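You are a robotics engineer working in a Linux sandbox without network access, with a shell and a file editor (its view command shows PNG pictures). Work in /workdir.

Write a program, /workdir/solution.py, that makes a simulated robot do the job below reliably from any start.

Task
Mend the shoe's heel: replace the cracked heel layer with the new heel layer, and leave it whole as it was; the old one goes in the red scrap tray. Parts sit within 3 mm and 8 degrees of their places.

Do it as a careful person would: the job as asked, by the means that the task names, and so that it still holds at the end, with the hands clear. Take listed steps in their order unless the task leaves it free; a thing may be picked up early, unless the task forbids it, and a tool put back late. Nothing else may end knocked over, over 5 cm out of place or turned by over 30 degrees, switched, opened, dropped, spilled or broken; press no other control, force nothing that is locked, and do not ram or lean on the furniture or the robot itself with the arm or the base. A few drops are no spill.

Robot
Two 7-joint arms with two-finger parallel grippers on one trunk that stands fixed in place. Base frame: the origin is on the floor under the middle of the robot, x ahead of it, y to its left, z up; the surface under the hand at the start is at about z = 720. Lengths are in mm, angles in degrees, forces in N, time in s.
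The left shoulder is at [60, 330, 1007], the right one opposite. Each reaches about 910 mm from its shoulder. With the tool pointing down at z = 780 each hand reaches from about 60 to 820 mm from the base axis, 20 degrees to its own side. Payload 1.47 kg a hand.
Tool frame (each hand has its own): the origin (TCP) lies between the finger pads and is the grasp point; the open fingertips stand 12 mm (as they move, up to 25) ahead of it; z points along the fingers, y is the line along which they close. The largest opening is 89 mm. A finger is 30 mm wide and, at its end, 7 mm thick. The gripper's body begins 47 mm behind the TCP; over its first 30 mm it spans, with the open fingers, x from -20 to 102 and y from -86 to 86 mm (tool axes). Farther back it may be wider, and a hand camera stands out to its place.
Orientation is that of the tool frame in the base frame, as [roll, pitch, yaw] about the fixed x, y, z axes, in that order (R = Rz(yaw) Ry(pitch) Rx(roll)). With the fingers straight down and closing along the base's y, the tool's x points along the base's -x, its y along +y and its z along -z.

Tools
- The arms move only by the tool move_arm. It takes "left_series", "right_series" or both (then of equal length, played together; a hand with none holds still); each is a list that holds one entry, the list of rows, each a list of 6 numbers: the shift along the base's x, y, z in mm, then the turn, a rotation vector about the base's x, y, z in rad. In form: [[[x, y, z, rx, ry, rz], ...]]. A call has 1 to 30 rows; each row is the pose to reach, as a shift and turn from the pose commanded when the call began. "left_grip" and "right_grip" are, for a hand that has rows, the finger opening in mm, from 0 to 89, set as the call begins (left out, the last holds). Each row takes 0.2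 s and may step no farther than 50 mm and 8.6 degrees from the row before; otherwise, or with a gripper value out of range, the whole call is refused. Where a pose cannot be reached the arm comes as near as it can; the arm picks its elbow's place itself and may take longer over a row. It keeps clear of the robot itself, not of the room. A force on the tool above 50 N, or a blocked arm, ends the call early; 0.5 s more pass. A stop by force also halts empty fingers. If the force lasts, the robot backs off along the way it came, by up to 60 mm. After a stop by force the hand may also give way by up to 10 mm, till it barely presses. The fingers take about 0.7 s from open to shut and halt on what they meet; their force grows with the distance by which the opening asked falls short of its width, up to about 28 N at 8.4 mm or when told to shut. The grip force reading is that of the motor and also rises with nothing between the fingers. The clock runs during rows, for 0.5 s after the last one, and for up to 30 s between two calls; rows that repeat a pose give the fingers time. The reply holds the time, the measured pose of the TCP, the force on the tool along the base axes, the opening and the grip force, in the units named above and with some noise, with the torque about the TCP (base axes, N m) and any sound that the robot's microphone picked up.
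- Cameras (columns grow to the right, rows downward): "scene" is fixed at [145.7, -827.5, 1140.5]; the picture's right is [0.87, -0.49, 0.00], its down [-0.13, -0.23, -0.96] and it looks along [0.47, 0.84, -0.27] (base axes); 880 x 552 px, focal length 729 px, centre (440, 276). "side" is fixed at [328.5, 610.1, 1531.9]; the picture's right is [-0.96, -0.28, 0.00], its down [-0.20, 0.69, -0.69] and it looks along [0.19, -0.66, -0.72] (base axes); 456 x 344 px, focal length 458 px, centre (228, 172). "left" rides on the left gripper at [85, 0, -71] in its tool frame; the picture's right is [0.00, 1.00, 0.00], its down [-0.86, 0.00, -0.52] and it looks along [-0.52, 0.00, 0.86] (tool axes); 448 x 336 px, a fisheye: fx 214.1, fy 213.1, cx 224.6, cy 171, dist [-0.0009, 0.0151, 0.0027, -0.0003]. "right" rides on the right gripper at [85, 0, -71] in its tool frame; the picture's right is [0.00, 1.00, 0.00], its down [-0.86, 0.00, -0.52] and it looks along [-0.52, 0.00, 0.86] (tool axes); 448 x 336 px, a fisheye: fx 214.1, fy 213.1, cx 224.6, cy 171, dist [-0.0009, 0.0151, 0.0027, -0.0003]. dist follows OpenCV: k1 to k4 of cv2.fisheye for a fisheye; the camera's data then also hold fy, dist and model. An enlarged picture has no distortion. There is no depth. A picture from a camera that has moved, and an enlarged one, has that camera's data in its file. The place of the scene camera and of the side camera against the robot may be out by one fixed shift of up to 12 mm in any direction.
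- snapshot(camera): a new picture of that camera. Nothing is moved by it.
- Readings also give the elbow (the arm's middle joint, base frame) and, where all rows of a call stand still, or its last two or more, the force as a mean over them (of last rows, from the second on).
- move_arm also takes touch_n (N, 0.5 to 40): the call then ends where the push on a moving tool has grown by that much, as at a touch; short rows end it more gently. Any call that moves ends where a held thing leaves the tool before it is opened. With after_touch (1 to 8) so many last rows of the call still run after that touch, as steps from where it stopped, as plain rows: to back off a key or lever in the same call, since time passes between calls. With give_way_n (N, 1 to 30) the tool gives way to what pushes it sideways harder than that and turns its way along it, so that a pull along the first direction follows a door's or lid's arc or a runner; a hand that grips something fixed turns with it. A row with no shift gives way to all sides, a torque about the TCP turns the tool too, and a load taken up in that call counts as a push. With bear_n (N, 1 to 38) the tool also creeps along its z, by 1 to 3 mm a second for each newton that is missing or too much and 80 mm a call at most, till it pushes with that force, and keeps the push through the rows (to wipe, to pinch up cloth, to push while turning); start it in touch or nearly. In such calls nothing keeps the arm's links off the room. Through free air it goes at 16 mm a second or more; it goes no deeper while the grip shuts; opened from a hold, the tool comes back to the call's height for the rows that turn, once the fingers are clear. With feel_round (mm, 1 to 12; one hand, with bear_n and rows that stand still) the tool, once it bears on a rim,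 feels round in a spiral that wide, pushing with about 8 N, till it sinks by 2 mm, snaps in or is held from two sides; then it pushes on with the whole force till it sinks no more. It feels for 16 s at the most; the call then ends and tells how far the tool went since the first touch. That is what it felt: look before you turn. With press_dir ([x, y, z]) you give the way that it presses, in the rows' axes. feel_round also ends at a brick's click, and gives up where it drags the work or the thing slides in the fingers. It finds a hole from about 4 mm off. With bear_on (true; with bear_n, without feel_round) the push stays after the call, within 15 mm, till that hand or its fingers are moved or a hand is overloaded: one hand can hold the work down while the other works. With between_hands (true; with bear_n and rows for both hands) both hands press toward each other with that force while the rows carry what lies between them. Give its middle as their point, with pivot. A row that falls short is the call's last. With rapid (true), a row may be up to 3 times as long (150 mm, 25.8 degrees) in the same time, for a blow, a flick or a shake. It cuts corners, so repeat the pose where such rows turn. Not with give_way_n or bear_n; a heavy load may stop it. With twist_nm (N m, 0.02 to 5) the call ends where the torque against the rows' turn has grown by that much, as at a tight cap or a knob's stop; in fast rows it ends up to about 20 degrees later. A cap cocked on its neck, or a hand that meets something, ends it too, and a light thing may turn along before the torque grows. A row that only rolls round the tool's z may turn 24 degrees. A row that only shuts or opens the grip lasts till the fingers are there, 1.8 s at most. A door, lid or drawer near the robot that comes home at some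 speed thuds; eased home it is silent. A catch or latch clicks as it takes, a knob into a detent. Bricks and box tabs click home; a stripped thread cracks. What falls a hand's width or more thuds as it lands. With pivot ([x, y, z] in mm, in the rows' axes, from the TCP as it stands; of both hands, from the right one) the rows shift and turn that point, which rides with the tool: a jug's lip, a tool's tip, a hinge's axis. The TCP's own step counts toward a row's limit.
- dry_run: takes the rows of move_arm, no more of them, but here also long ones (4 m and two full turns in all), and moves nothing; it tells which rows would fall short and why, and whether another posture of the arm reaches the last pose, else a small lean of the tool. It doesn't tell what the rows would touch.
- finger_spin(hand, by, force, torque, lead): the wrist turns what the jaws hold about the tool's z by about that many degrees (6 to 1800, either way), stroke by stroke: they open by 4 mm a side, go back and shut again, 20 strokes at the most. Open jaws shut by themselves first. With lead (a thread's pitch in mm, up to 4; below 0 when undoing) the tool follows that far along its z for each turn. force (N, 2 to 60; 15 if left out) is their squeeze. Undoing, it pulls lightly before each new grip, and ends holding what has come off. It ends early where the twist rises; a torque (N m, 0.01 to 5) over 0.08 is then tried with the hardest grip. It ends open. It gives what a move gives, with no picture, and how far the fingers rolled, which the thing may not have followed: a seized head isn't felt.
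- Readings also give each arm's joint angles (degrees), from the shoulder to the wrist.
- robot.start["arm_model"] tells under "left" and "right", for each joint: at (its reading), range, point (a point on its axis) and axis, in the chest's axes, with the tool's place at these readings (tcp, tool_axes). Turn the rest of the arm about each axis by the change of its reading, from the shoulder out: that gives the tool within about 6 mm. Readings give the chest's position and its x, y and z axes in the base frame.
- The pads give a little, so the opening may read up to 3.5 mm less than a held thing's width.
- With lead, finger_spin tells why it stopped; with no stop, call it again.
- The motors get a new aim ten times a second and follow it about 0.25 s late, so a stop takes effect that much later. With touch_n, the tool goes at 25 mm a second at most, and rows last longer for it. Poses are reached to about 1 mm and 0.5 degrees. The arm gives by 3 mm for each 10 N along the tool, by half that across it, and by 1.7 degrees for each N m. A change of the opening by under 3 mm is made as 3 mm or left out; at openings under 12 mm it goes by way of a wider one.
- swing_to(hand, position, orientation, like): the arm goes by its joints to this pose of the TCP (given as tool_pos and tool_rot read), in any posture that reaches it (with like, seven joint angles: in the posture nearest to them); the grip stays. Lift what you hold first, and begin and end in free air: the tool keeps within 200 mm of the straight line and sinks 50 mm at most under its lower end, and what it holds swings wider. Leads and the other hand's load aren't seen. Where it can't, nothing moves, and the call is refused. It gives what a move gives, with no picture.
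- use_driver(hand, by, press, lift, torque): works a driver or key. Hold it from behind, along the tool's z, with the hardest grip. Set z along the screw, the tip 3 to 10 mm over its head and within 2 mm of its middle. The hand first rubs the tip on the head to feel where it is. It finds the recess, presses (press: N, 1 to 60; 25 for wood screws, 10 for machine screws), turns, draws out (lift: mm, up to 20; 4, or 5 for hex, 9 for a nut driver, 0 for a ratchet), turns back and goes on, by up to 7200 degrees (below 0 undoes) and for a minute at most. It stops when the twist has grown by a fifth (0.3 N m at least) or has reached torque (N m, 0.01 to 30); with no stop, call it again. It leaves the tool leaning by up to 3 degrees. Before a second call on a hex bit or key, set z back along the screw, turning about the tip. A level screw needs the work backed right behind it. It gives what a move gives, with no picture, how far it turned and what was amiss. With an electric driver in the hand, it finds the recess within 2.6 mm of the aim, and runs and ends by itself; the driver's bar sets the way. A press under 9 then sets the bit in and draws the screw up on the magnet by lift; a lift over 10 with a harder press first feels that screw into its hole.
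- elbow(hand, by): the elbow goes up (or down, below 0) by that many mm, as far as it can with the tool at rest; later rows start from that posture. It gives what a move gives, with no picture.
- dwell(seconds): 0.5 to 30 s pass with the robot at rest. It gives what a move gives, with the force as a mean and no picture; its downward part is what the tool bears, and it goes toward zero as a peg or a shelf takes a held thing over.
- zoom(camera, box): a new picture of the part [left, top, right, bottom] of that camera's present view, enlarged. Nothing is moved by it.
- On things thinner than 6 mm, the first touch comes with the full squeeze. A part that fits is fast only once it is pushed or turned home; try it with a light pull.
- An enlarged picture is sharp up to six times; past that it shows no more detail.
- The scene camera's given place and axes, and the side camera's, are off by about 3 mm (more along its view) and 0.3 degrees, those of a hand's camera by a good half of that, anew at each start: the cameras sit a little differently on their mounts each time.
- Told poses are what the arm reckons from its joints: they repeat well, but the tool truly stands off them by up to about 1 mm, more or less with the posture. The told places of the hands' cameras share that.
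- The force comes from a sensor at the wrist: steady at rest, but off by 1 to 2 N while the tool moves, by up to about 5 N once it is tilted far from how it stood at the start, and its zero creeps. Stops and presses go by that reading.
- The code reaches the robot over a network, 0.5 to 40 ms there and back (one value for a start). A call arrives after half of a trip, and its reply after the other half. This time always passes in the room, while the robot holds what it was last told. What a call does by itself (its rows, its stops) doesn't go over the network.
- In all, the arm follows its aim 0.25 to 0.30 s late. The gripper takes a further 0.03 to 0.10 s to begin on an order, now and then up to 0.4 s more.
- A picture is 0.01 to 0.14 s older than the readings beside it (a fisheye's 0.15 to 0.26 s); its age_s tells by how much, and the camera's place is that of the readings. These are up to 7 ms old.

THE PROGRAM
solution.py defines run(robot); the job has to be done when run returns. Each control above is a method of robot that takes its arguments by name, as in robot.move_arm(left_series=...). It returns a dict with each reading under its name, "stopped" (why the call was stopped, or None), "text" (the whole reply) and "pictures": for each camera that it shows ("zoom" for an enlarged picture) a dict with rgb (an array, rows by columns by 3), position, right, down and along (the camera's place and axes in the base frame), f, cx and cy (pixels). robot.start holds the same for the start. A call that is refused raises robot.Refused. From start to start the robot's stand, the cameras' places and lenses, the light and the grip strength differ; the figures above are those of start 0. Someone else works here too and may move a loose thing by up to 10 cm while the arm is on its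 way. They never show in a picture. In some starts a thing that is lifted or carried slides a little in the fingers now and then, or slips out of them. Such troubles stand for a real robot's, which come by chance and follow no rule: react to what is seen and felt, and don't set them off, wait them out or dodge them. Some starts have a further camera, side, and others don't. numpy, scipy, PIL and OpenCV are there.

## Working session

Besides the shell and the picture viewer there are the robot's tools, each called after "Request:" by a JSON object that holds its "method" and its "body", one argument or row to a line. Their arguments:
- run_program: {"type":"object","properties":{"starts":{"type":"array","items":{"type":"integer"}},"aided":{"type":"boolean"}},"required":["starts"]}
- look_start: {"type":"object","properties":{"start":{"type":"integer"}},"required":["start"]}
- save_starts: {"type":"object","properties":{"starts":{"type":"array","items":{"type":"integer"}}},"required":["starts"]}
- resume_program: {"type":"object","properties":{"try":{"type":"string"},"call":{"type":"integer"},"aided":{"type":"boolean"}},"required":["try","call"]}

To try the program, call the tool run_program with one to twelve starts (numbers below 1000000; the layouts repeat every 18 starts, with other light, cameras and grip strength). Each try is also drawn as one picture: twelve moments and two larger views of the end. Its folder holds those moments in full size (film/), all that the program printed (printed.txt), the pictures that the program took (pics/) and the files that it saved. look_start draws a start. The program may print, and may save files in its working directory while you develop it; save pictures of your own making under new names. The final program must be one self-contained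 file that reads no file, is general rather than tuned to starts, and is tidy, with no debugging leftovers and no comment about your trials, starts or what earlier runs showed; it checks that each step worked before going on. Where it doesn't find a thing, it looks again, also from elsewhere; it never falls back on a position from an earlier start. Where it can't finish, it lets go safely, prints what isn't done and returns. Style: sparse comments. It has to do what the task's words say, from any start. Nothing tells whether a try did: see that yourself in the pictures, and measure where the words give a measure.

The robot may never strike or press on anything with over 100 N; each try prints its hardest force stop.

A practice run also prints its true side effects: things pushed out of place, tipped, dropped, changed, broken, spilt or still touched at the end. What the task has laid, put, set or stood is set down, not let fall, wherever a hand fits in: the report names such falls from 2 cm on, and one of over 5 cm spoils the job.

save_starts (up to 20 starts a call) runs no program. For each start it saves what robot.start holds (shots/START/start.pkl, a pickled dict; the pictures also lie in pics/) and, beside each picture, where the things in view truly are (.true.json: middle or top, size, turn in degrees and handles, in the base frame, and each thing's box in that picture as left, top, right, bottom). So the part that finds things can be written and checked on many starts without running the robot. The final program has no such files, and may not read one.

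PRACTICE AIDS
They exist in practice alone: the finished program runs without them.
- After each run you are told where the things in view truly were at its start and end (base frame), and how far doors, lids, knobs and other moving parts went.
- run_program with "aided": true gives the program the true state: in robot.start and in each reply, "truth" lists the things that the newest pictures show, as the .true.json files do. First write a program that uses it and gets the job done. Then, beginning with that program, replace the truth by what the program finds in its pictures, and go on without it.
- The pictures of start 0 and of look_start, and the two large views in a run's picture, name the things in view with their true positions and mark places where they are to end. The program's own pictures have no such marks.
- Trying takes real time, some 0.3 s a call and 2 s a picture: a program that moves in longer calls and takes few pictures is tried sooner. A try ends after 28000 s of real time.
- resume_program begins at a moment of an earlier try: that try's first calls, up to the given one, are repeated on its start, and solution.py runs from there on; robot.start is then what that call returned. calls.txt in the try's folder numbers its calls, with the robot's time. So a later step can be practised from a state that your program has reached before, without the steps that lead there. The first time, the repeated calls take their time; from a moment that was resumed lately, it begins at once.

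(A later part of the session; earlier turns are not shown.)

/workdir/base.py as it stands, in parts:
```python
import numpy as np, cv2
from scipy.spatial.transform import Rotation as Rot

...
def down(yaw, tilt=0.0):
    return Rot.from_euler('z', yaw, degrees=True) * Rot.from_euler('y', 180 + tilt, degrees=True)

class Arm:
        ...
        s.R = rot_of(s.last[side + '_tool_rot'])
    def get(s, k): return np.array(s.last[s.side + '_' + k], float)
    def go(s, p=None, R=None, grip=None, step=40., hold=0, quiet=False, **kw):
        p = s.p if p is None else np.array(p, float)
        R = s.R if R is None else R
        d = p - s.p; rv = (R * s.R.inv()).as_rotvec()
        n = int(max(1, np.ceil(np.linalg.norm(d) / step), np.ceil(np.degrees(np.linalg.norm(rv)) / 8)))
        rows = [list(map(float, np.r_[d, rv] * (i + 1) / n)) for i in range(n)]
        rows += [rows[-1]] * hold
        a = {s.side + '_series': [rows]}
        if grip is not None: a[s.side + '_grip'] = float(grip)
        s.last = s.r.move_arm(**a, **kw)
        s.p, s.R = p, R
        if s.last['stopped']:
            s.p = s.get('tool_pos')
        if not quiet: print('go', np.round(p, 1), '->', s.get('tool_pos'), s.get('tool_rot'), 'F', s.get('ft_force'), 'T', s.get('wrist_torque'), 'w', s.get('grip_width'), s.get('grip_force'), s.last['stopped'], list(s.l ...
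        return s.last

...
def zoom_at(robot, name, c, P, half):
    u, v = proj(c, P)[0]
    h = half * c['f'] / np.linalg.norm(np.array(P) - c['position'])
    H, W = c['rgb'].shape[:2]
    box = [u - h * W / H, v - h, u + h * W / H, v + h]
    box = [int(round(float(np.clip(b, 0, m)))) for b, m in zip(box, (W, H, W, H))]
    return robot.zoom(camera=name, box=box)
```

Request:
{"method": "run_program", "body": {
  "starts": [0],
  "aided": true
}}

```text
start 0: the program ran to its end; ended at 9 s after 18 calls; force stops 0; side effects: none; picture: runs/002_start0/film.png
truly, at the start (base frame, mm): new heel layer middle [490.0, 201.0, 741.0], turned -82.0 degrees; black rubber heel cap middle [510.0, 68.0, 864.0], turned -90.0 degrees; cracked heel layer middle [510.0, 68.0, 854.0], turned -90.0 degrees; heel scrap top [460.0, -240.0, 734.0], turned -90.0 degrees; brown shoe on its stand middle [510.0, -20.0, 797.0], turned -90.0 degrees; red scrap tray middle [460.0, -240.0, 744.0], turned -90.0 degrees; green work board middle [460.0, 0.0, 728.0], turned -90.0 degrees
truly, at the end (base frame, mm): new heel layer middle [490.0, 201.0, 741.0], turned -82.0 degrees; black rubber heel cap middle [510.0, 68.0, 864.0], turned -90.0 degrees; cracked heel layer middle [510.0, 68.0, 854.0], turned -90.0 degrees; heel scrap top [460.0, -240.0, 734.0], turned -90.0 degrees; brown shoe on its stand middle [510.0, -20.0, 797.0], turned -90.0 degrees; green work board middle [460.0, 0.0, 728.0], turned -90.0 degrees; white wipe middle [823.0, 108.0, 749.0], its own corners [[815.0, 186.0, 746.0], [757.0, 43.0, 720.0], [871.0, 21.0, 720.0], [840.0, 180.0, 744.0]], 58% lying open; red scrap tray middle [460.0, -240.0, 744.0], turned -90.0 degrees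; yellow tape roll middle [830.0, 152.0, 735.0], turned -50.0 degrees; pale blue toothbrush middle [765.0, 291.0, 727.0], turned 95.0 degrees; yellow hand brush middle [870.0, 262.0, 732.0], turned -73.0 degrees
1.90 times; it has an f, cx and cy of its own
{'zoom': {'position': array([ 145.7, -827.5, 1140.5]), 'right': array([ 0.8743, -0.4854,  0.    ]), 'down': array([-0.1303, -0.2346, -0.9633]), 'along': array([ 0.4676,  0.8422, -0.2684]), 'f': 1387.2, 'cx': 42.5, 'cy': 220.8, 'age_s': 0.082, 'rgb': (552, 880, 3)}}
go [ 510.  150. 1000.] -> [ 510.4  150.3 1000.4] [-1.800e+02 -1.000e-01 -1.799e+02] F [0.4 0.3 0.4] T [-0.06  0.06  0.01] w 88.8 0.1 None []
time: 1.8
left_tool_pos: [510.4, 150.3, 1000.4]
left_tool_rot: [-180.0, -0.1, -179.9]
left_ft_force: [0.4, 0.3, 0.4]
left_wrist_torque: [-0.06, 0.06, 0.01]
left_grip_width: 88.8
left_grip_force: 0.1
left_joint angles: [53.1, 2.1, -31.9, 109.4, 1.2, 68.9, -159.1]
left_elbow: [115.1, 303.0, 1298.0]
right_tool_pos: [376.6, -107.2, 1070.7]
right_tool_rot: [-180.0, 0.0, 179.9]
right_ft_force: [-0.2, 0.0, -0.2]
right_wrist_torque: [0.0, -0.02, 0.01]
right_grip_width: 88.8
right_grip_force: 0.0
right_joint angles: [53.7, -18.6, -15.6, 118.0, -5.0, 80.0, -140.1]
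right_elbow: [44.0, -375.1, 1301.1]
left joints allow a turn about the tool's z of: [10.0, -330.0]
chest position: [-0.3, -0.0, 1006.9]
chest axes: [[1.0, 0.0, 0.0001], [0.0, 1.0, 0.0], [-0.0001, 0.0, 1.0]]
3.05 times; it has an f, cx and cy of its own
{'zoom': {'position': array([ 426.1,  151.2, 1069.6]), 'right': array([-1.5e-03,  1.0e+00, -6.0e-04]), 'down': array([0.8571, 0.0016, 0.5151]), 'along': array([ 5.151e-01,  3.000e-04, -8.571e-01]), 'f': 652.3, 'cx': 498.7, 'cy': 349.7, 'age_s': 0.246, 'rgb': (448, 448, 3)}}
go [510.  68. 930.] -> [510.8  68.1 930. ] [ 1.800e+02  1.000e-01 -1.799e+02] F [ 0.1 -0.3  0.2] T [0.03 0.   0.  ] w 88.8 0.1 None []
go [510.  68. 930.] -> [509.3  67.6 929.3] [ 1.798e+02 -1.000e-01  1.085e+02] F [ 0.7  0.4 -0.1] T [-0.06  0.08  0.  ] w 88.8 0.1 None []
go [490. 230. 930.] -> [507.6  81.5 929.5] [ 1.798e+02 -1.000e-01  1.085e+02] F [ 0.5  0.2 -0.2] T [-0.03  0.07  0.  ] w 88.8 0.2 None []
go [490. 230. 800.] -> [507.8  82.8 918.1] [-1.797e+02 -1.000e-01  1.088e+02] F [ 0.2  0.  -0.1] T [0.   0.02 0.  ] w 88.8 0.1 None []
```

```bash
cd /workdir; ls runs/002_start0 runs/002_start0/pics; cat runs/002_start0/calls.txt; head -c 1500 runs/002_start0/printed.txt
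```

```text
runs/002_start0:
calls.txt
film
film.png
pics
printed.txt
solution.py

runs/002_start0/pics:
000_left.json
000_left.png
000_right.json
000_right.png
000_scene.json
000_scene.png
000_side.json
000_side.png
001_zoom.json
001_zoom.png
002_zoom.json
002_zoom.png
003_zoom.json
003_zoom.png
004_zoom.json
004_zoom.png
006_left.json
006_left.png
007_zoom.json
007_zoom.png
009_left.json
009_left.png
010_zoom.json
010_zoom.png
013_left.json
013_left.png
014_zoom.json
014_zoom.png
017_left.json
017_left.png
018_zoom.json
018_zoom.png
019_zoom.json
019_zoom.png
1 0.1 s zoom
2 0.1 s zoom
3 0.2 s zoom
4 0.2 s zoom
5 1.8 s move_arm
6 1.9 s snapshot
7 1.9 s zoom
8 3.1 s move_arm
9 3.1 s snapshot
10 3.2 s zoom
11 6.8 s move_arm
12 6.8 s snapshot
13 6.9 s zoom
14 8.4 s move_arm
15 9.2 s move_arm
16 9.2 s snapshot
17 9.3 s zoom
18 9.3 s zoom
1.90 times; it has an f, cx and cy of its own
{'zoom': {'position': array([ 145.7, -827.5, 1140.5]), 'right': array([ 0.8743, -0.4854,  0.    ]), 'down': array([-0.1303, -0.2346, -0.9633]), 'along': array([ 0.4676,  0.8422, -0.2684]), 'f': 1387.2, 'cx': 42.5, 'cy': 220.8, 'age_s': 0.082, 'rgb': (552, 880, 3)}}
go [ 510.  150. 1000.] -> [ 510.4  150.3 1000.4] [-1.800e+02 -1.000e-01 -1.799e+02] F [0.4 0.3 0.4] T [-0.06  0.06  0.01] w 88.8 0.1 None []
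time: 1.8
left_tool_pos: [510.4, 150.3, 1000.4]
left_tool_rot: [-180.0, -0.1, -179.9]
left_ft_force: [0.4, 0.3, 0.4]
left_wrist_torque: [-0.06, 0.06, 0.01]
left_grip_width: 88.8
left_grip_force: 0.1
left_joint angles: [53.1, 2.1, -31.9, 109.4, 1.2, 68.9, -159.1]
left_elbow: [115.1, 303.0, 1298.0]
right_tool_pos: [376.6, -107.2, 1070.7]
right_tool_rot: [-180.0, 0.0, 179.9]
right_ft_force: [-0.2, 0.0, -0.2]
right_wrist_torque: [0.0, -0.02, 0.01]
right_grip_width: 88.8
right_grip_force: 0.0
right_joint angles: [53.7, -18.6, -15.6, 118.0, -5.0, 80.0, -140.1]
right_elbow: [44.0, -375.1, 1301.1]
left joints allow a turn about the tool's z of: [10.0, -330.0]
chest position: [-0.3, -0.0, 1006.9]
chest axes: [[1.0, 0.0, 0.0001], [0.0, 1.0, 0.0], [-0.0001, 0.0, 1.0]]
3.05 times; it has an f, cx and cy of its own
{'zoom': {'position': array([ 426.1,  151.2, 1069.6]), 'right': array([-1.5e-03,  1.0e+00, -6.0e-04]), 'down': array([0.8571, 0.0016, 0.5151]), 'along': array([ 5.151e-01,  3.000e-04, -8.571e-01]), 'f': 652.3, 'cx': 498.7, 'cy': 349.
```

View /workdir/runs/002_start0/pics/002_zoom.png

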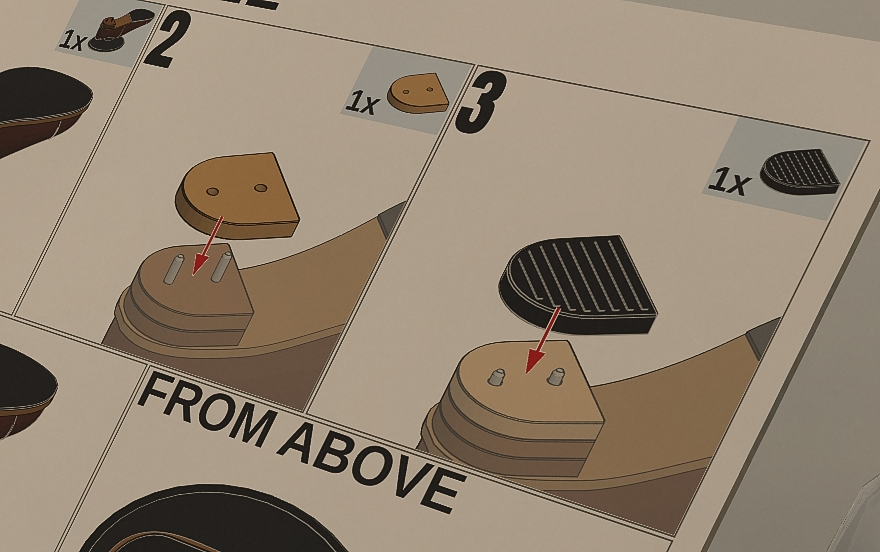

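View /workdir/runs/002_start0/pics/003_zoom.png

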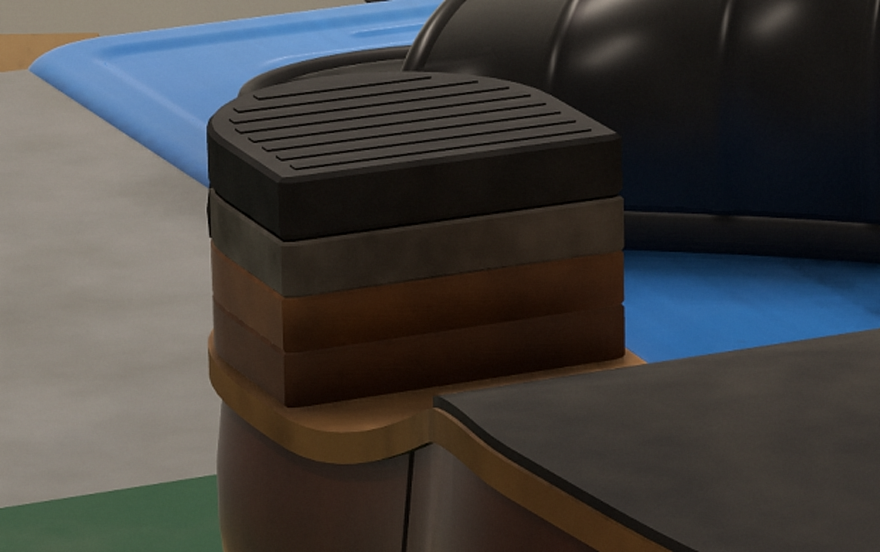

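View /workdir/runs/002_start0/pics/004_zoom.png

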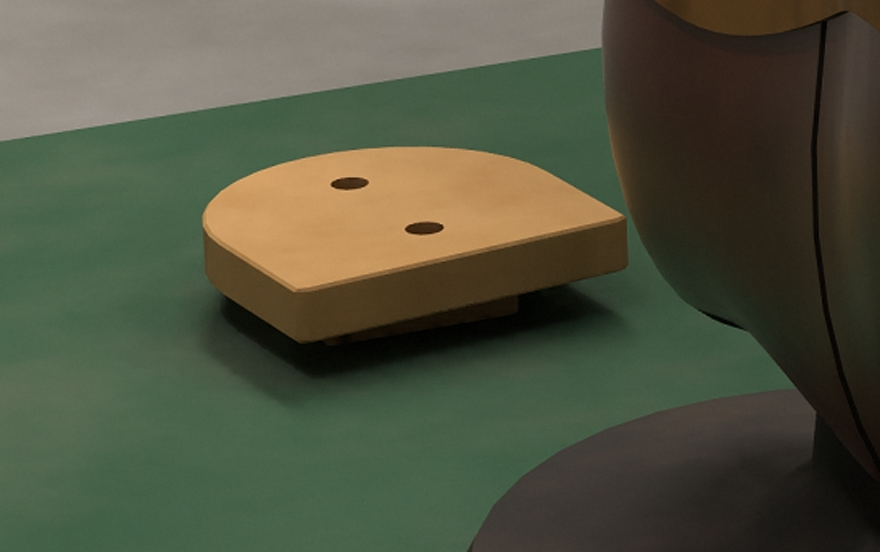

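```bash
cd /workdir; cat > mont.py <<'E'
import sys,cv2,numpy as np,os
def mont(files,out,cols=3,W=448):
    ims=[]
    for f in files:
        im=cv2.imread(f) if isinstance(f,str) else f
        h=int(im.shape[0]*W/im.shape[1]); im=cv2.resize(im,(W,h),interpolation=cv2.INTER_AREA if W<im.shape[1] else cv2.INTER_CUBIC)
        if isinstance(f,str): cv2.putText(im,f.replace('runs/','').replace('/pics','')[:-4],(3,14),0,0.45,(0,255,255),1)
        ims.append(im)
    rows=[]
    for i in range(0,len(ims),cols):
        r=ims[i:i+cols]; H=max(x.shape[0] for x in r)
        r=[cv2.copyMakeBorder(x,0,H-x.shape[0],0,0,0) for x in r]
        while len(r)<cols: r.append(np.zeros_like(r[0]))
        rows.append(np.hstack(r))
    cv2.imwrite(out,np.vstack(rows))
if __name__=='__main__':
    mont(sys.argv[4:],sys.argv[1],int(sys.argv[2]),int(sys.argv[3]))
E
P=runs/002_start0/pics; python3 mont.py m.png 3 448 $P/006_left.png $P/009_left.png $P/013_left.png $P/007_zoom.png $P/010_zoom.png $P/014_zoom.png
```

```text
(no output)
```

View /workdir/m.png

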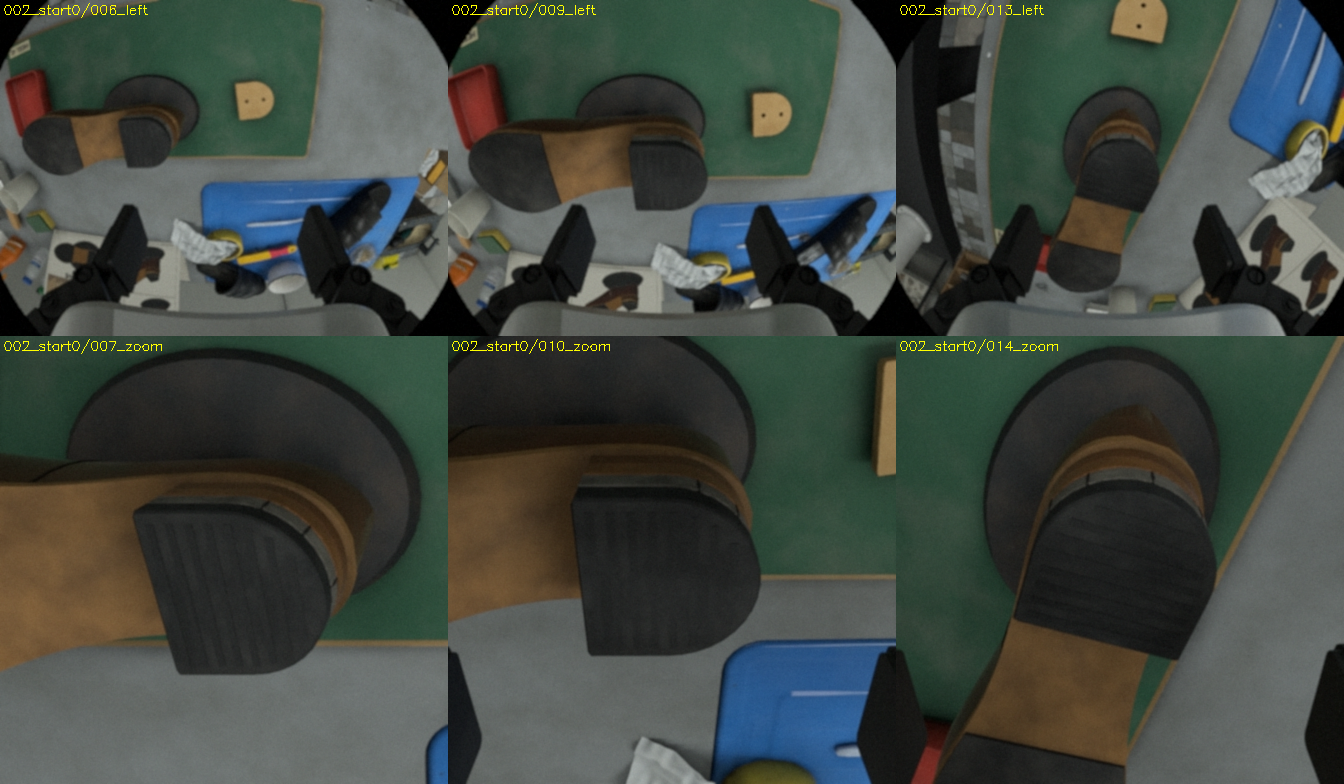

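```bash
cd /workdir; python3 - <<'E'
s=open('base.py').read()
s=s.replace("""    def get(s, k)""","""        s.yaw = 0.
    def turn(s, yaw, p=None, grip=None):
        p0, y0 = s.p.copy(), s.yaw
        p = p0 if p is None else np.array(p, float)
        n = int(np.ceil(abs(yaw - y0) / 140 + 1e-6))
        for i in range(n):
            s.go(p0 + (p - p0) * (i + 1) / n, down(y0 + (yaw - y0) * (i + 1) / n), grip=grip)
        s.yaw = yaw
    def get(s, k)""")
s=s.replace("list(s.last.get('pictures', {})))","[l for l in s.last['text'].split('\\n') if 'sound' in l.lower() or 'heard' in l.lower()])")
s=s.replace("import numpy as np, cv2","import numpy as np, cv2\nnp.set_printoptions(suppress=True, precision=2, linewidth=200)")
open('base.py','w').write(s)
E
cat base.py > solution.py; cat >> solution.py <<'E'
def run(robot):
    L = Arm(robot,'left')
    L.turn(270,[420,180,950])
    print(L.last['text'])
    for w in (89,70,64,58,50,0):
        L.go([410,180,765],grip=w,hold=3,quiet=True)
        L.go([410,180,735],touch_n=3,step=2,quiet=True)
        r=robot.dwell(seconds=0.5)
        print(w, L.last['stopped'], L.get('tool_pos'), r['left_tool_pos'], r['left_ft_force'], r['left_grip_width'])
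        L.go([410,180,765],quiet=True)
    L.go([410,180,950],grip=70)
    L.go([510,68,950])
    c = robot.snapshot(camera='left')['pictures']['left']
    zoom_at(robot,'left',c,[510,68,860],50)
E
```

```text
(no output)
```

Request:
{"method": "run_program", "body": {
  "starts": [0],
  "aided": true
}}

```text
start 0: the program ran to its end; ended at 47 s after 30 calls; force stops 0; side effects: none; picture: runs/003_start0/film.png
truly, at the start (base frame, mm): new heel layer middle [490.0, 201.0, 741.0], turned -82.0 degrees; black rubber heel cap middle [510.0, 68.0, 864.0], turned -90.0 degrees; cracked heel layer middle [510.0, 68.0, 854.0], turned -90.0 degrees; heel scrap top [460.0, -240.0, 734.0], turned -90.0 degrees; brown shoe on its stand middle [510.0, -20.0, 797.0], turned -90.0 degrees; red scrap tray middle [460.0, -240.0, 744.0], turned -90.0 degrees; green work board middle [460.0, 0.0, 728.0], turned -90.0 degrees
truly, at the end (base frame, mm): new heel layer middle [490.0, 200.0, 741.0], turned -83.0 degrees; black rubber heel cap middle [510.0, 68.0, 864.0], turned -90.0 degrees; cracked heel layer middle [510.0, 68.0, 854.0], turned -90.0 degrees; heel scrap top [460.0, -240.0, 734.0], turned -90.0 degrees; brown shoe on its stand middle [510.0, -20.0, 797.0], turned -90.0 degrees; green work board middle [460.0, 0.0, 728.0], turned -90.0 degrees; red scrap tray middle [460.0, -240.0, 744.0], turned -90.0 degrees; white wipe middle [823.0, 108.0, 749.0], its own corners [[815.0, 186.0, 746.0], [757.0, 43.0, 720.0], [871.0, 21.0, 720.0], [840.0, 180.0, 744.0]], 58% lying open; yellow tape roll middle [830.0, 152.0, 735.0], turned -50.0 degrees; pale blue toothbrush middle [765.0, 291.0, 727.0], turned 95.0 degrees
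[]
go [420. 180. 950.] -> [419.8 179.6 949.7] [-179.9   -0.1   90. ] F [0.2 0.1 0.3] T [-0.02  0.04 -0.01] w 88.8 0.0 None []
time: 8.0
left_tool_pos: [419.8, 179.6, 949.7]
left_tool_rot: [-179.9, -0.1, 90.0]
left_ft_force: [0.2, 0.1, 0.3]
left_wrist_torque: [-0.02, 0.04, -0.01]
left_grip_width: 88.8
left_grip_force: 0.0
left_joint angles: [7.8, -14.4, 14.0, 134.5, 4.0, 59.7, 109.4]
left_elbow: [35.1, 321.0, 1303.1]
right_tool_pos: [376.7, -107.2, 1070.6]
right_tool_rot: [-180.0, 0.0, 179.9]
right_ft_force: [-0.3, -0.1, -0.3]
right_wrist_torque: [0.02, -0.03, 0.01]
right_grip_width: 88.8
right_grip_force: 0.0
right_joint angles: [53.7, -18.6, -15.6, 118.0, -5.0, 80.0, -140.1]
right_elbow: [44.0, -375.1, 1301.1]
left joints allow a turn about the tool's z of: [290.0, -70.0]
chest position: [-0.2, -0.0, 1006.9]
chest axes: [[1.0, 0.0, 0.0], [0.0, 1.0, 0.0], [0.0, 0.0, 1.0]]
89 stopped in row 10 (left hand): the force on the tool changed by as much as was asked; the commanded pose now lies on the row's line, as far along as the tool got [409.8 179.5 749.9] [409.8, 179.4, 749.9] [-0.3, 0.1, 0.8] 88.8
70 stopped in row 10 (left hand): the force on the tool changed by as much as was asked; the commanded pose now lies on the row's line, as far along as the tool got [410.8 180.8 749.5] [410.9, 180.8, 749.6] [-0.5, 0.4, 1.1] 70.1
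64 stopped in row 9 (left hand): the force on the tool changed by as much as was asked; the commanded pose now lies on the row's line, as far along as the tool got [409.9 179.9 751. ] [410.0, 179.9, 751.0] [0.2, 0.1, 0.8] 64.1
58 stopped in row 9 (left hand): the force on the tool changed by as much as was asked; the commanded pose now lies on the row's line, as far along as the tool got [409.7 180.5 752.5] [409.7, 180.5, 752.5] [-0.2, 0.0, 0.9] 58.1
50 stopped in row 8 (left hand): the force on the tool changed by as much as was asked; the commanded pose now lies on the row's line, as far along as the tool got [410.4 179.2 753.5] [410.4, 179.2, 753.5] [-0.1, 0.0, 0.5] 49.9
0 stopped in row 8 (left hand): the force on the tool changed by as much as was asked; the commanded pose now lies on the row's line, as far along as the tool got [409.2 180.  755.1] [409.1, 180.0, 755.1] [0.5, 0.4, 0.4] 0.0
go [410. 180. 950.] -> [409.2 180.6 949.2] [-179.9   -0.1   89.9] F [ 0.4  0.1 -0.1] T [-0.01  0.06  0.  ] w 70.1 0.0 None []
go [510.  68. 950.] -> [510.1  68.5 949.9] [-179.9   -0.1   89.9] F [0.5 0.5 0. ] T [-0.09  0.08  0.  ] w 70.1 0.1 None []
```

```bash
cd /workdir; cat $(ls -d runs/* | tail -1)/printed.txt
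```

```text
go [ 389.4  169.  1036.6] -> [ 389.5  168.6 1036.4] [179.9   0.  -44.8] F [0.2 0.1 0.3] T [-0.02  0.03 -0.01] w 88.8 0.1 None []
go [420. 180. 950.] -> [419.8 179.6 949.7] [-179.9   -0.1   90. ] F [0.2 0.1 0.3] T [-0.02  0.04 -0.01] w 88.8 0.0 None []
time: 8.0
left_tool_pos: [419.8, 179.6, 949.7]
left_tool_rot: [-179.9, -0.1, 90.0]
left_ft_force: [0.2, 0.1, 0.3]
left_wrist_torque: [-0.02, 0.04, -0.01]
left_grip_width: 88.8
left_grip_force: 0.0
left_joint angles: [7.8, -14.4, 14.0, 134.5, 4.0, 59.7, 109.4]
left_elbow: [35.1, 321.0, 1303.1]
right_tool_pos: [376.7, -107.2, 1070.6]
right_tool_rot: [-180.0, 0.0, 179.9]
right_ft_force: [-0.3, -0.1, -0.3]
right_wrist_torque: [0.02, -0.03, 0.01]
right_grip_width: 88.8
right_grip_force: 0.0
right_joint angles: [53.7, -18.6, -15.6, 118.0, -5.0, 80.0, -140.1]
right_elbow: [44.0, -375.1, 1301.1]
left joints allow a turn about the tool's z of: [290.0, -70.0]
chest position: [-0.2, -0.0, 1006.9]
chest axes: [[1.0, 0.0, 0.0], [0.0, 1.0, 0.0], [0.0, 0.0, 1.0]]
89 stopped in row 10 (left hand): the force on the tool changed by as much as was asked; the commanded pose now lies on the row's line, as far along as the tool got [409.8 179.5 749.9] [409.8, 179.4, 749.9] [-0.3, 0.1, 0.8] 88.8
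70 stopped in row 10 (left hand): the force on the tool changed by as much as was asked; the commanded pose now lies on the row's line, as far along as the tool got [410.8 180.8 749.5] [410.9, 180.8, 749.6] [-0.5, 0.4, 1.1] 70.1
64 stopped in row 9 (left hand): the force on the tool changed by as much as was asked; the commanded pose now lies on the row's line, as far along as the tool got [409.9 179.9 751. ] [410.0, 179.9, 751.0] [0.2, 0.1, 0.8] 64.1
58 stopped in row 9 (left hand): the force on the tool changed by as much as was asked; the commanded pose now lies on the row's line, as far along as the tool got [409.7 180.5 752.5] [409.7, 180.5, 752.5] [-0.2, 0.0, 0.9] 58.1
50 stopped in row 8 (left hand): the force on the tool changed by as much as was asked; the commanded pose now lies on the row's line, as far along as the tool got [410.4 179.2 753.5] [410.4, 179.2, 753.5] [-0.1, 0.0, 0.5] 49.9
0 stopped in row 8 (left hand): the force on the tool changed by as much as was asked; the commanded pose now lies on the row's line, as far along as the tool got [409.2 180.  755.1] [409.1, 180.0, 755.1] [0.5, 0.4, 0.4] 0.0
go [410. 180. 950.] -> [409.2 180.6 949.2] [-179.9   -0.1   89.9] F [ 0.4  0.1 -0.1] T [-0.01  0.06  0.  ] w 70.1 0.0 None []
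go [510.  68. 950.] -> [510.1  68.5 949.9] [-179.9   -0.1   89.9] F [0.5 0.5 0. ] T [-0.09  0.08  0.  ] w 70.1 0.1 None []
```

```bash
cd /workdir; cat >> base.py <<'E'

def tr(robot, name='left'):
    r = robot.snapshot(camera=name)
    for t in r.get('truth', []):
        if 'heel' in t['name'] and 'centre' in t or 'shoe' in t['name']: print('     T', t['name'], t['centre'], t['yaw'], t['tilt'], t['foot_top_z'])
    return r['pictures'][name]
E
cat base.py > solution.py; cat >> solution.py <<'E'
def run(robot):
    sc = robot.start['pictures']['scene']
    L = Arm(robot,'left')
    L.turn(270,[510,68,950],grip=72)
    L.go([510,68,900])
    for i in range(4): L.go([510,68,900+0.3*i])
    L.go([510,68,883])
    L.go([510,68,883])
    c=tr(robot); zoom_at(robot,'left',c,[510,68,865],50)
    L.go(grip=56,hold=3)
    L.go(grip=45,hold=3)
    zoom_at(robot,'scene',sc,[510,68,865],45)
    c=tr(robot); zoom_at(robot,'left',c,[510,68,865],50)
    for i in range(1,14):
        L.go([510,68,883+1.5*i]); print([l for l in L.last['text'].split('\n') if not l.startswith(('left','right','chest'))])
    zoom_at(robot,'scene',sc,[510,68,865],45)
    c=tr(robot); zoom_at(robot,'left',c,[510,68,885],50)
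    L.go([510,68,940])
    zoom_at(robot,'scene',sc,[510,68,865],45)
    c=tr(robot); zoom_at(robot,'left',c,[510,68,865],50)
E
```

```text
(no output)
```

Request:
{"method": "run_program", "body": {
  "starts": [0],
  "aided": true
}}

```text
start 0: the program ran to its end; ended at 28 s after 36 calls; force stops 0; side effects: heel top is still touched; picture: runs/004_start0/film.png
truly, at the start (base frame, mm): new heel layer middle [490.0, 201.0, 741.0], turned -82.0 degrees; black rubber heel cap middle [510.0, 68.0, 864.0], turned -90.0 degrees; cracked heel layer middle [510.0, 68.0, 854.0], turned -90.0 degrees; heel scrap top [460.0, -240.0, 734.0], turned -90.0 degrees; brown shoe on its stand middle [510.0, -20.0, 797.0], turned -90.0 degrees; red scrap tray middle [460.0, -240.0, 744.0], turned -90.0 degrees; green work board middle [460.0, 0.0, 728.0], turned -90.0 degrees
truly, at the end (base frame, mm): new heel layer middle [490.0, 201.0, 741.0], turned -82.0 degrees; black rubber heel cap middle [509.0, 67.0, 921.0], turned -90.0 degrees; cracked heel layer middle [510.0, 68.0, 854.0], turned -90.0 degrees; heel scrap top [460.0, -240.0, 734.0], turned -90.0 degrees; brown shoe on its stand middle [510.0, -20.0, 797.0], turned -90.0 degrees; green work board middle [460.0, 0.0, 728.0], turned -90.0 degrees; red scrap tray middle [460.0, -240.0, 744.0], turned -90.0 degrees; white wipe middle [823.0, 108.0, 749.0], its own corners [[815.0, 186.0, 746.0], [757.0, 43.0, 720.0], [871.0, 21.0, 720.0], [840.0, 180.0, 744.0]], 58% lying open; yellow tape roll middle [830.0, 152.0, 735.0], turned -50.0 degrees; pale blue toothbrush middle [765.0, 291.0, 727.0], turned 95.0 degrees
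 883.3] [179.8   0.   90.1] F [ 4.8 -0.8 -1.5] T [ 0.02  0.07 -0.01] w 58.1 27.1 None []
['time: 17.8']
go [510.  68. 886.] -> [510.7  68.6 883.3] [179.8   0.   90.1] F [ 5.7 -1.3 -3.5] T [-0.02  0.04  0.  ] w 58.1 27.3 None []
['time: 18.5']
go [510.   68.  887.5] -> [509.5  68.4 887.9] [179.8   0.   90.1] F [1.3 0.7 1.3] T [-0.01  0.02  0.01] w 58.1 27.4 None ['heard: pop']
['time: 19.3', 'heard: pop']
go [510.  68. 889.] -> [509.2  68.4 888.3] [179.9   0.   90. ] F [ 0.3  0.1 -0.2] T [-0.01  0.05  0.  ] w 58.1 27.5 None []
['time: 20.1']
go [510.   68.  890.5] -> [509.6  68.3 890.8] [179.8   0.   90. ] F [ 0.4  0.1 -0.3] T [-0.02  0.07  0.  ] w 58.1 26.3 None []
['time: 20.9']
go [510.  68. 892.] -> [509.3  68.3 891.9] [179.9   0.   90. ] F [ 0.4  0.1 -0.5] T [-0.02  0.06  0.  ] w 58.1 27.1 None []
['time: 21.6']
go [510.   68.  893.5] -> [510.4  67.7 893.9] [179.9   0.   90. ] F [ 0.1  0.1 -0.6] T [-0.02  0.02  0.  ] w 58.1 26.8 None []
['time: 22.4']
go [510.  68. 895.] -> [510.3  67.8 894.7] [179.9   0.   90. ] F [ 0.   0.2 -0.3] T [-0.03  0.01 -0.01] w 58.1 27.1 None []
['time: 23.2']
go [510.   68.  896.5] -> [510.3  67.7 896.4] [179.9   0.   90. ] F [-0.1  0.3 -0.5] T [-0.04 -0.02  0.  ] w 58.1 26.9 None []
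['time: 24.0']
go [510.  68. 898.] -> [510.1  68.  898.5] [179.9   0.   90. ] F [-0.1  0.1 -0.4] T [ 0.   -0.02  0.  ] w 58.1 26.9 None []
['time: 24.7']
go [510.   68.  899.5] -> [509.9  68.  899.4] [179.9   0.   90. ] F [ 0.1  0.3 -0.1] T [-0.05  0.02  0.  ] w 58.1 26.7 None []
['time: 25.5']
go [510.  68. 901.] -> [509.9  68.1 901.6] [179.8   0.   90. ] F [ 0.2 -0.1 -0.5] T [0.02 0.03 0.  ] w 58.1 26.5 None []
['time: 26.3']
go [510.   68.  902.5] -> [510.1  67.9 902.5] [179.9   0.   90. ] F [ 0.2  0.  -0.6] T [0.   0.04 0.  ] w 58.1 26.9 None []
['time: 27.1']
     T new heel layer [490.0, 201.0, 741.0] -82.0 0 [737.0, 746.0]
     T black rubber heel cap [509.0, 67.0, 883.0] -90.0 0 [878.0, 888.0]
     T cracked heel layer [510.0, 68.0, 854.0] -90.0 0 [850.0, 859.0]
     T brown shoe on its stand [510.0, -20.0, 797.0] -90.0 0 [730.0, 864.0]
go [510.  68. 940.] -> [509.4  68.6 939.7] [179.9   0.   90.1] F [ 0.2  0.1 -0.3] T [0.   0.02 0.  ] w 58.1 26.6 None []
     T new heel layer [490.0, 201.0, 741.0] -82.0 0 [737.0, 746.0]
     T black rubber heel cap [509.0, 67.0, 921.0] -90.0 0 [916.0, 926.0]
     T cracked heel layer [510.0, 68.0, 854.0] -90.0 0 [850.0, 859.0]
     T brown shoe on its stand [510.0, -20.0, 797.0] -90.0 0 [730.0, 864.0]
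```

```bash
cd /workdir; D=$(ls -d runs/* | tail -1); cat $D/printed.txt; python3 mont.py m.png 3 560 $D/pics/*zoom.png
```

```text
go [ 434.4  113.  1036.6] -> [ 434.6  113.4 1036.8] [179.8   0.  -44.8] F [0.2 0.2 0. ] T [-0.03  0.02  0.  ] w 72.0 0.1 None []
go [510.  68. 950.] -> [510.4  67.5 950.7] [179.9   0.1  89.9] F [0.4 0.1 0.4] T [-0.02  0.05 -0.01] w 72.0 0.0 None []
go [510.  68. 900.] -> [510.2  67.5 900.2] [179.9   0.1  89.9] F [ 0.1 -0.2  0.3] T [0.02 0.01 0.  ] w 72.0 0.0 None []
go [510.  68. 900.] -> [510.1  67.9 899.7] [179.9   0.   89.9] F [ 0.  -0.2 -0.1] T [0.02 0.01 0.  ] w 72.0 0.1 None []
go [510.   68.  900.3] -> [510.1  67.8 899.8] [179.9   0.   89.9] F [ 0.  -0.1  0.1] T [0.01 0.   0.  ] w 72.0 0.0 None []
go [510.   68.  900.6] -> [509.8  68.1 901.1] [179.9   0.   89.9] F [0.  0.  0.3] T [0.   0.01 0.  ] w 72.0 0.0 None []
go [510.   68.  900.9] -> [509.7  68.1 900.8] [179.9   0.   89.9] F [0.  0.  0.4] T [0. 0. 0.] w 72.0 0.0 None []
go [510.  68. 883.] -> [509.8  68.7 882.5] [180.   0.  90.] F [0.  0.2 0.1] T [-0.03  0.    0.  ] w 72.0 0.1 None []
go [510.  68. 883.] -> [509.5  68.7 882.6] [179.9   0.   89.9] F [ 0.2 -0.1  0.2] T [0.01 0.03 0.01] w 72.0 0.0 None []
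     T new heel layer [490.0, 201.0, 741.0] -82.0 0 [737.0, 746.0]
     T black rubber heel cap [510.0, 68.0, 864.0] -90.0 0 [859.0, 869.0]
     T cracked heel layer [510.0, 68.0, 854.0] -90.0 0 [850.0, 859.0]
     T brown shoe on its stand [510.0, -20.0, 797.0] -90.0 0 [730.0, 864.0]
go [510.  68. 883.] -> [510.8  68.6 883.2] [179.8   0.1  90. ] F [ 2.9 -0.3  0.1] T [-0.03 -0.02  0.02] w 58.1 5.2 None []
go [510.  68. 883.] -> [510.8  68.5 883.3] [179.8   0.   90.1] F [ 3.8 -0.6  0.2] T [ 0.07  0.06 -0.01] w 58.1 27.0 None []
     T new heel layer [490.0, 201.0, 741.0] -82.0 0 [737.0, 746.0]
     T black rubber heel cap [510.0, 68.0, 864.0] -90.0 0 [859.0, 869.0]
     T cracked heel layer [510.0, 68.0, 854.0] -90.0 0 [850.0, 859.0]
     T brown shoe on its stand [510.0, -20.0, 797.0] -90.0 0 [730.0, 864.0]
go [510.   68.  884.5] -> [510.7  68.6 883.3] [179.8   0.   90.1] F [ 4.8 -0.8 -1.5] T [ 0.02  0.07 -0.01] w 58.1 27.1 None []
['time: 17.8']
go [510.  68. 886.] -> [510.7  68.6 883.3] [179.8   0.   90.1] F [ 5.7 -1.3 -3.5] T [-0.02  0.04  0.  ] w 58.1 27.3 None []
['time: 18.5']
go [510.   68.  887.5] -> [509.5  68.4 887.9] [179.8   0.   90.1] F [1.3 0.7 1.3] T [-0.01  0.02  0.01] w 58.1 27.4 None ['heard: pop']
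['time: 19.3', 'heard: pop']
go [510.  68. 889.] -> [509.2  68.4 888.3] [179.9   0.   90. ] F [ 0.3  0.1 -0.2] T [-0.01  0.05  0.  ] w 58.1 27.5 None []
['time: 20.1']
go [510.   68.  890.5] -> [509.6  68.3 890.8] [179.8   0.   90. ] F [ 0.4  0.1 -0.3] T [-0.02  0.07  0.  ] w 58.1 26.3 None []
['time: 20.9']
go [510.  68. 892.] -> [509.3  68.3 891.9] [179.9   0.   90. ] F [ 0.4  0.1 -0.5] T [-0.02  0.06  0.  ] w 58.1 27.1 None []
['time: 21.6']
go [510.   68.  893.5] -> [510.4  67.7 893.9] [179.9   0.   90. ] F [ 0.1  0.1 -0.6] T [-0.02  0.02  0.  ] w 58.1 26.8 None []
['time: 22.4']
go [510.  68. 895.] -> [510.3  67.8 894.7] [179.9   0.   90. ] F [ 0.   0.2 -0.3] T [-0.03  0.01 -0.01] w 58.1 27.1 None []
['time: 23.2']
go [510.   68.  896.5] -> [510.3  67.7 896.4] [179.9   0.   90. ] F [-0.1  0.3 -0.5] T [-0.04 -0.02  0.  ] w 58.1 26.9 None []
['time: 24.0']
go [510.  68. 898.] -> [510.1  68.  898.5] [179.9   0.   90. ] F [-0.1  0.1 -0.4] T [ 0.   -0.02  0.  ] w 58.1 26.9 None []
['time: 24.7']
go [510.   68.  899.5] -> [509.9  68.  899.4] [179.9   0.   90. ] F [ 0.1  0.3 -0.1] T [-0.05  0.02  0.  ] w 58.1 26.7 None []
['time: 25.5']
go [510.  68. 901.] -> [509.9  68.1 901.6] [179.8   0.   90. ] F [ 0.2 -0.1 -0.5] T [0.02 0.03 0.  ] w 58.1 26.5 None []
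['time: 26.3']
go [510.   68.  902.5] -> [510.1  67.9 902.5] [179.9   0.   90. ] F [ 0.2  0.  -0.6] T [0.   0.04 0.  ] w 58.1 26.9 None []
['time: 27.1']
     T new heel layer [490.0, 201.0, 741.0] -82.0 0 [737.0, 746.0]
     T black rubber heel cap [509.0, 67.0, 883.0] -90.0 0 [878.0, 888.0]
     T cracked heel layer [510.0, 68.0, 854.0] -90.0 0 [850.0, 859.0]
     T brown shoe on its stand [510.0, -20.0, 797.0] -90.0 0 [730.0, 864.0]
go [510.  68. 940.] -> [509.4  68.6 939.7] [179.9   0.   90.1] F [ 0.2  0.1 -0.3] T [0.   0.02 0.  ] w 58.1 26.6 None []
     T new heel layer [490.0, 201.0, 741.0] -82.0 0 [737.0, 746.0]
     T black rubber heel cap [509.0, 67.0, 921.0] -90.0 0 [916.0, 926.0]
     T cracked heel layer [510.0, 68.0, 854.0] -90.0 0 [850.0, 859.0]
     T brown shoe on its stand [510.0, -20.0, 797.0] -90.0 0 [730.0, 864.0]
```

View /workdir/m.png

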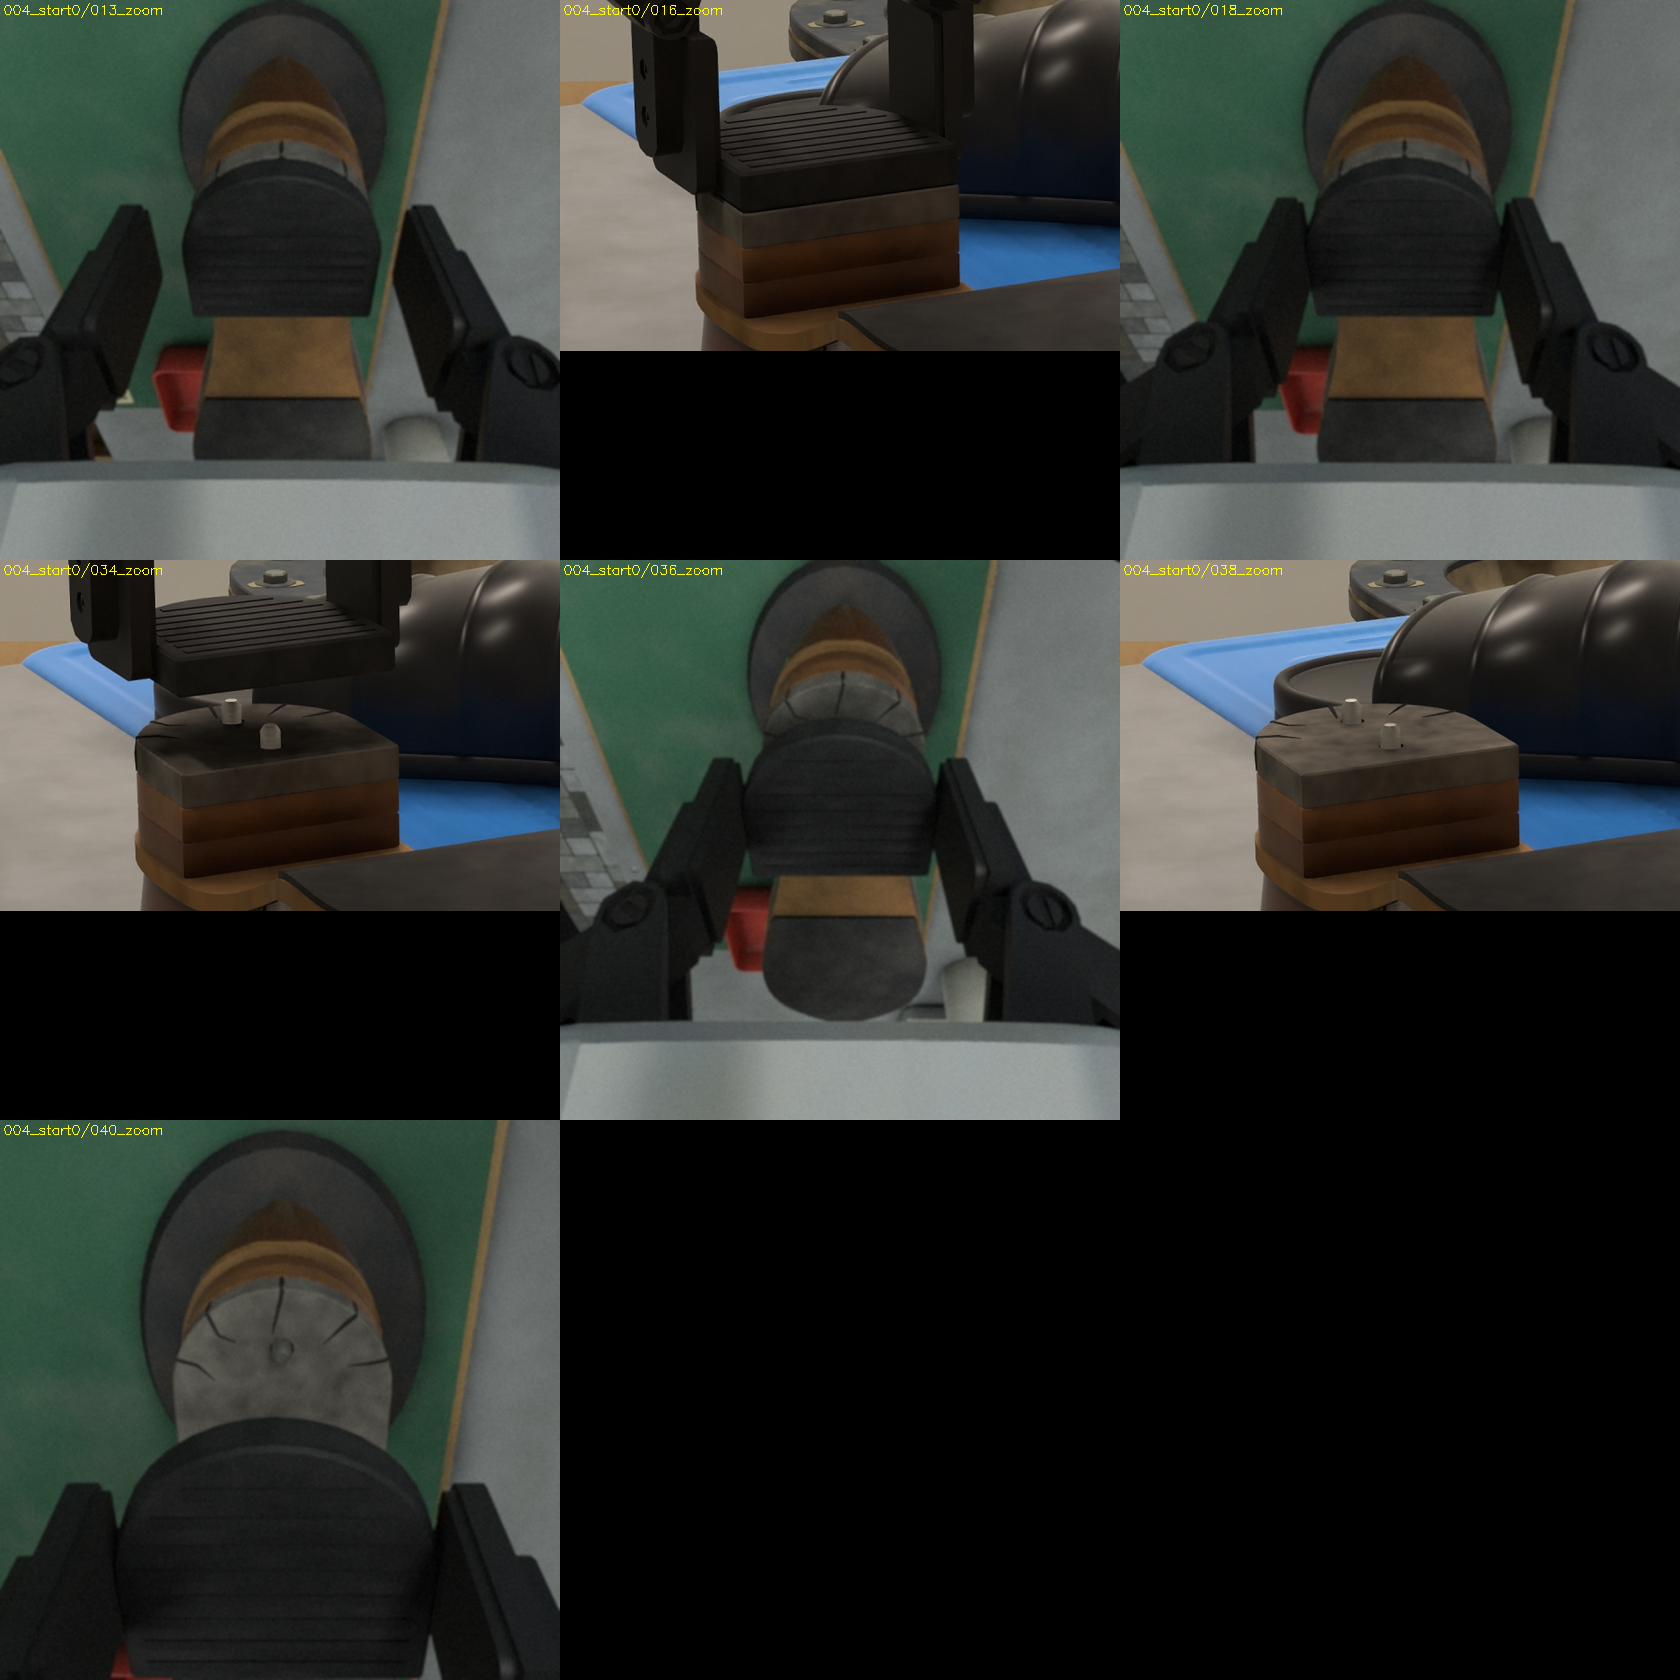

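```bash
cd /workdir; 
cat base.py > solution.py; cat >> solution.py <<'E'
def run(robot):
    sc = robot.start['pictures']['scene']
    L = Arm(robot,'left'); R = Arm(robot,'right')
    L.turn(270,[510,68,950],grip=72)
    L.go([510.5,68,883])
    L.go(grip=45,hold=3)
    L.go([510.5,68,900],step=3)
    L.go([400,180,900])
    L.go([400,180,765])
    L.go([400,180,745],step=2,touch_n=3)
    L.go(grip=72,hold=3)
    L.go([400,180,850])
    tr(robot)
    L.go([420,260,900])
    R.turn(-90,[510,68,950],grip=72)
    R.go([510,68,873.5])
    R.go(grip=45,hold=3)
    for i in range(1,9):
        R.go([510,68,873.5+2.5*i])
    c=tr(robot,'right')
    R.go([510,68,920])
    zoom_at(robot,'scene',sc,[510,68,855],45)
    R.go([460,-240,920])
    R.go([460,-240,775])
    R.go([460,-240,750],step=2,touch_n=3)
    R.go(grip=66,hold=3)
    R.go([460,-240,900])
    tr(robot,'right')
    L.go([510,100,940])
    c=tr(robot); zoom_at(robot,'left',c,[510,68,850],45)
    L.turn(278,[490,201,900],grip=72)
    L.go([490,201,759])
    c=tr(robot); zoom_at(robot,'left',c,[490,201,741],45)
    L.go(grip=45,hold=3)
    L.go([490,201,900])
    L.turn(270,[510.3,68,900])
    c=tr(robot); zoom_at(robot,'left',c,[510,68,880],45)
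    L.go([510.3,68,888])
    for i in range(1,12):
        L.go([510.3,68,888-1.75*i])
    c=tr(robot); zoom_at(robot,'left',c,[510,68,855],45)
    zoom_at(robot,'scene',sc,[510,68,855],45)
    L.go(grip=72,hold=3)
    L.go([510,68,900]); c=tr(robot)
    L.go([400,180,900])
    L.go([400,180,753.5])
    L.go(grip=45,hold=3)
    L.go([400,180,900])
    L.go([510.5,68,900]); c=tr(robot)
    L.go([510.5,68,892])
    for i in range(1,16):
        L.go([510.5,68,892-1.5*i])
    c=tr(robot); zoom_at(robot,'left',c,[510,68,865],45)
    zoom_at(robot,'scene',sc,[510,68,855],45)
    L.go([510.5,68,882])
    L.go(grip=72,hold=3)
    L.go([510,68,950]); c=tr(robot)
E
```

```text
(no output)
```

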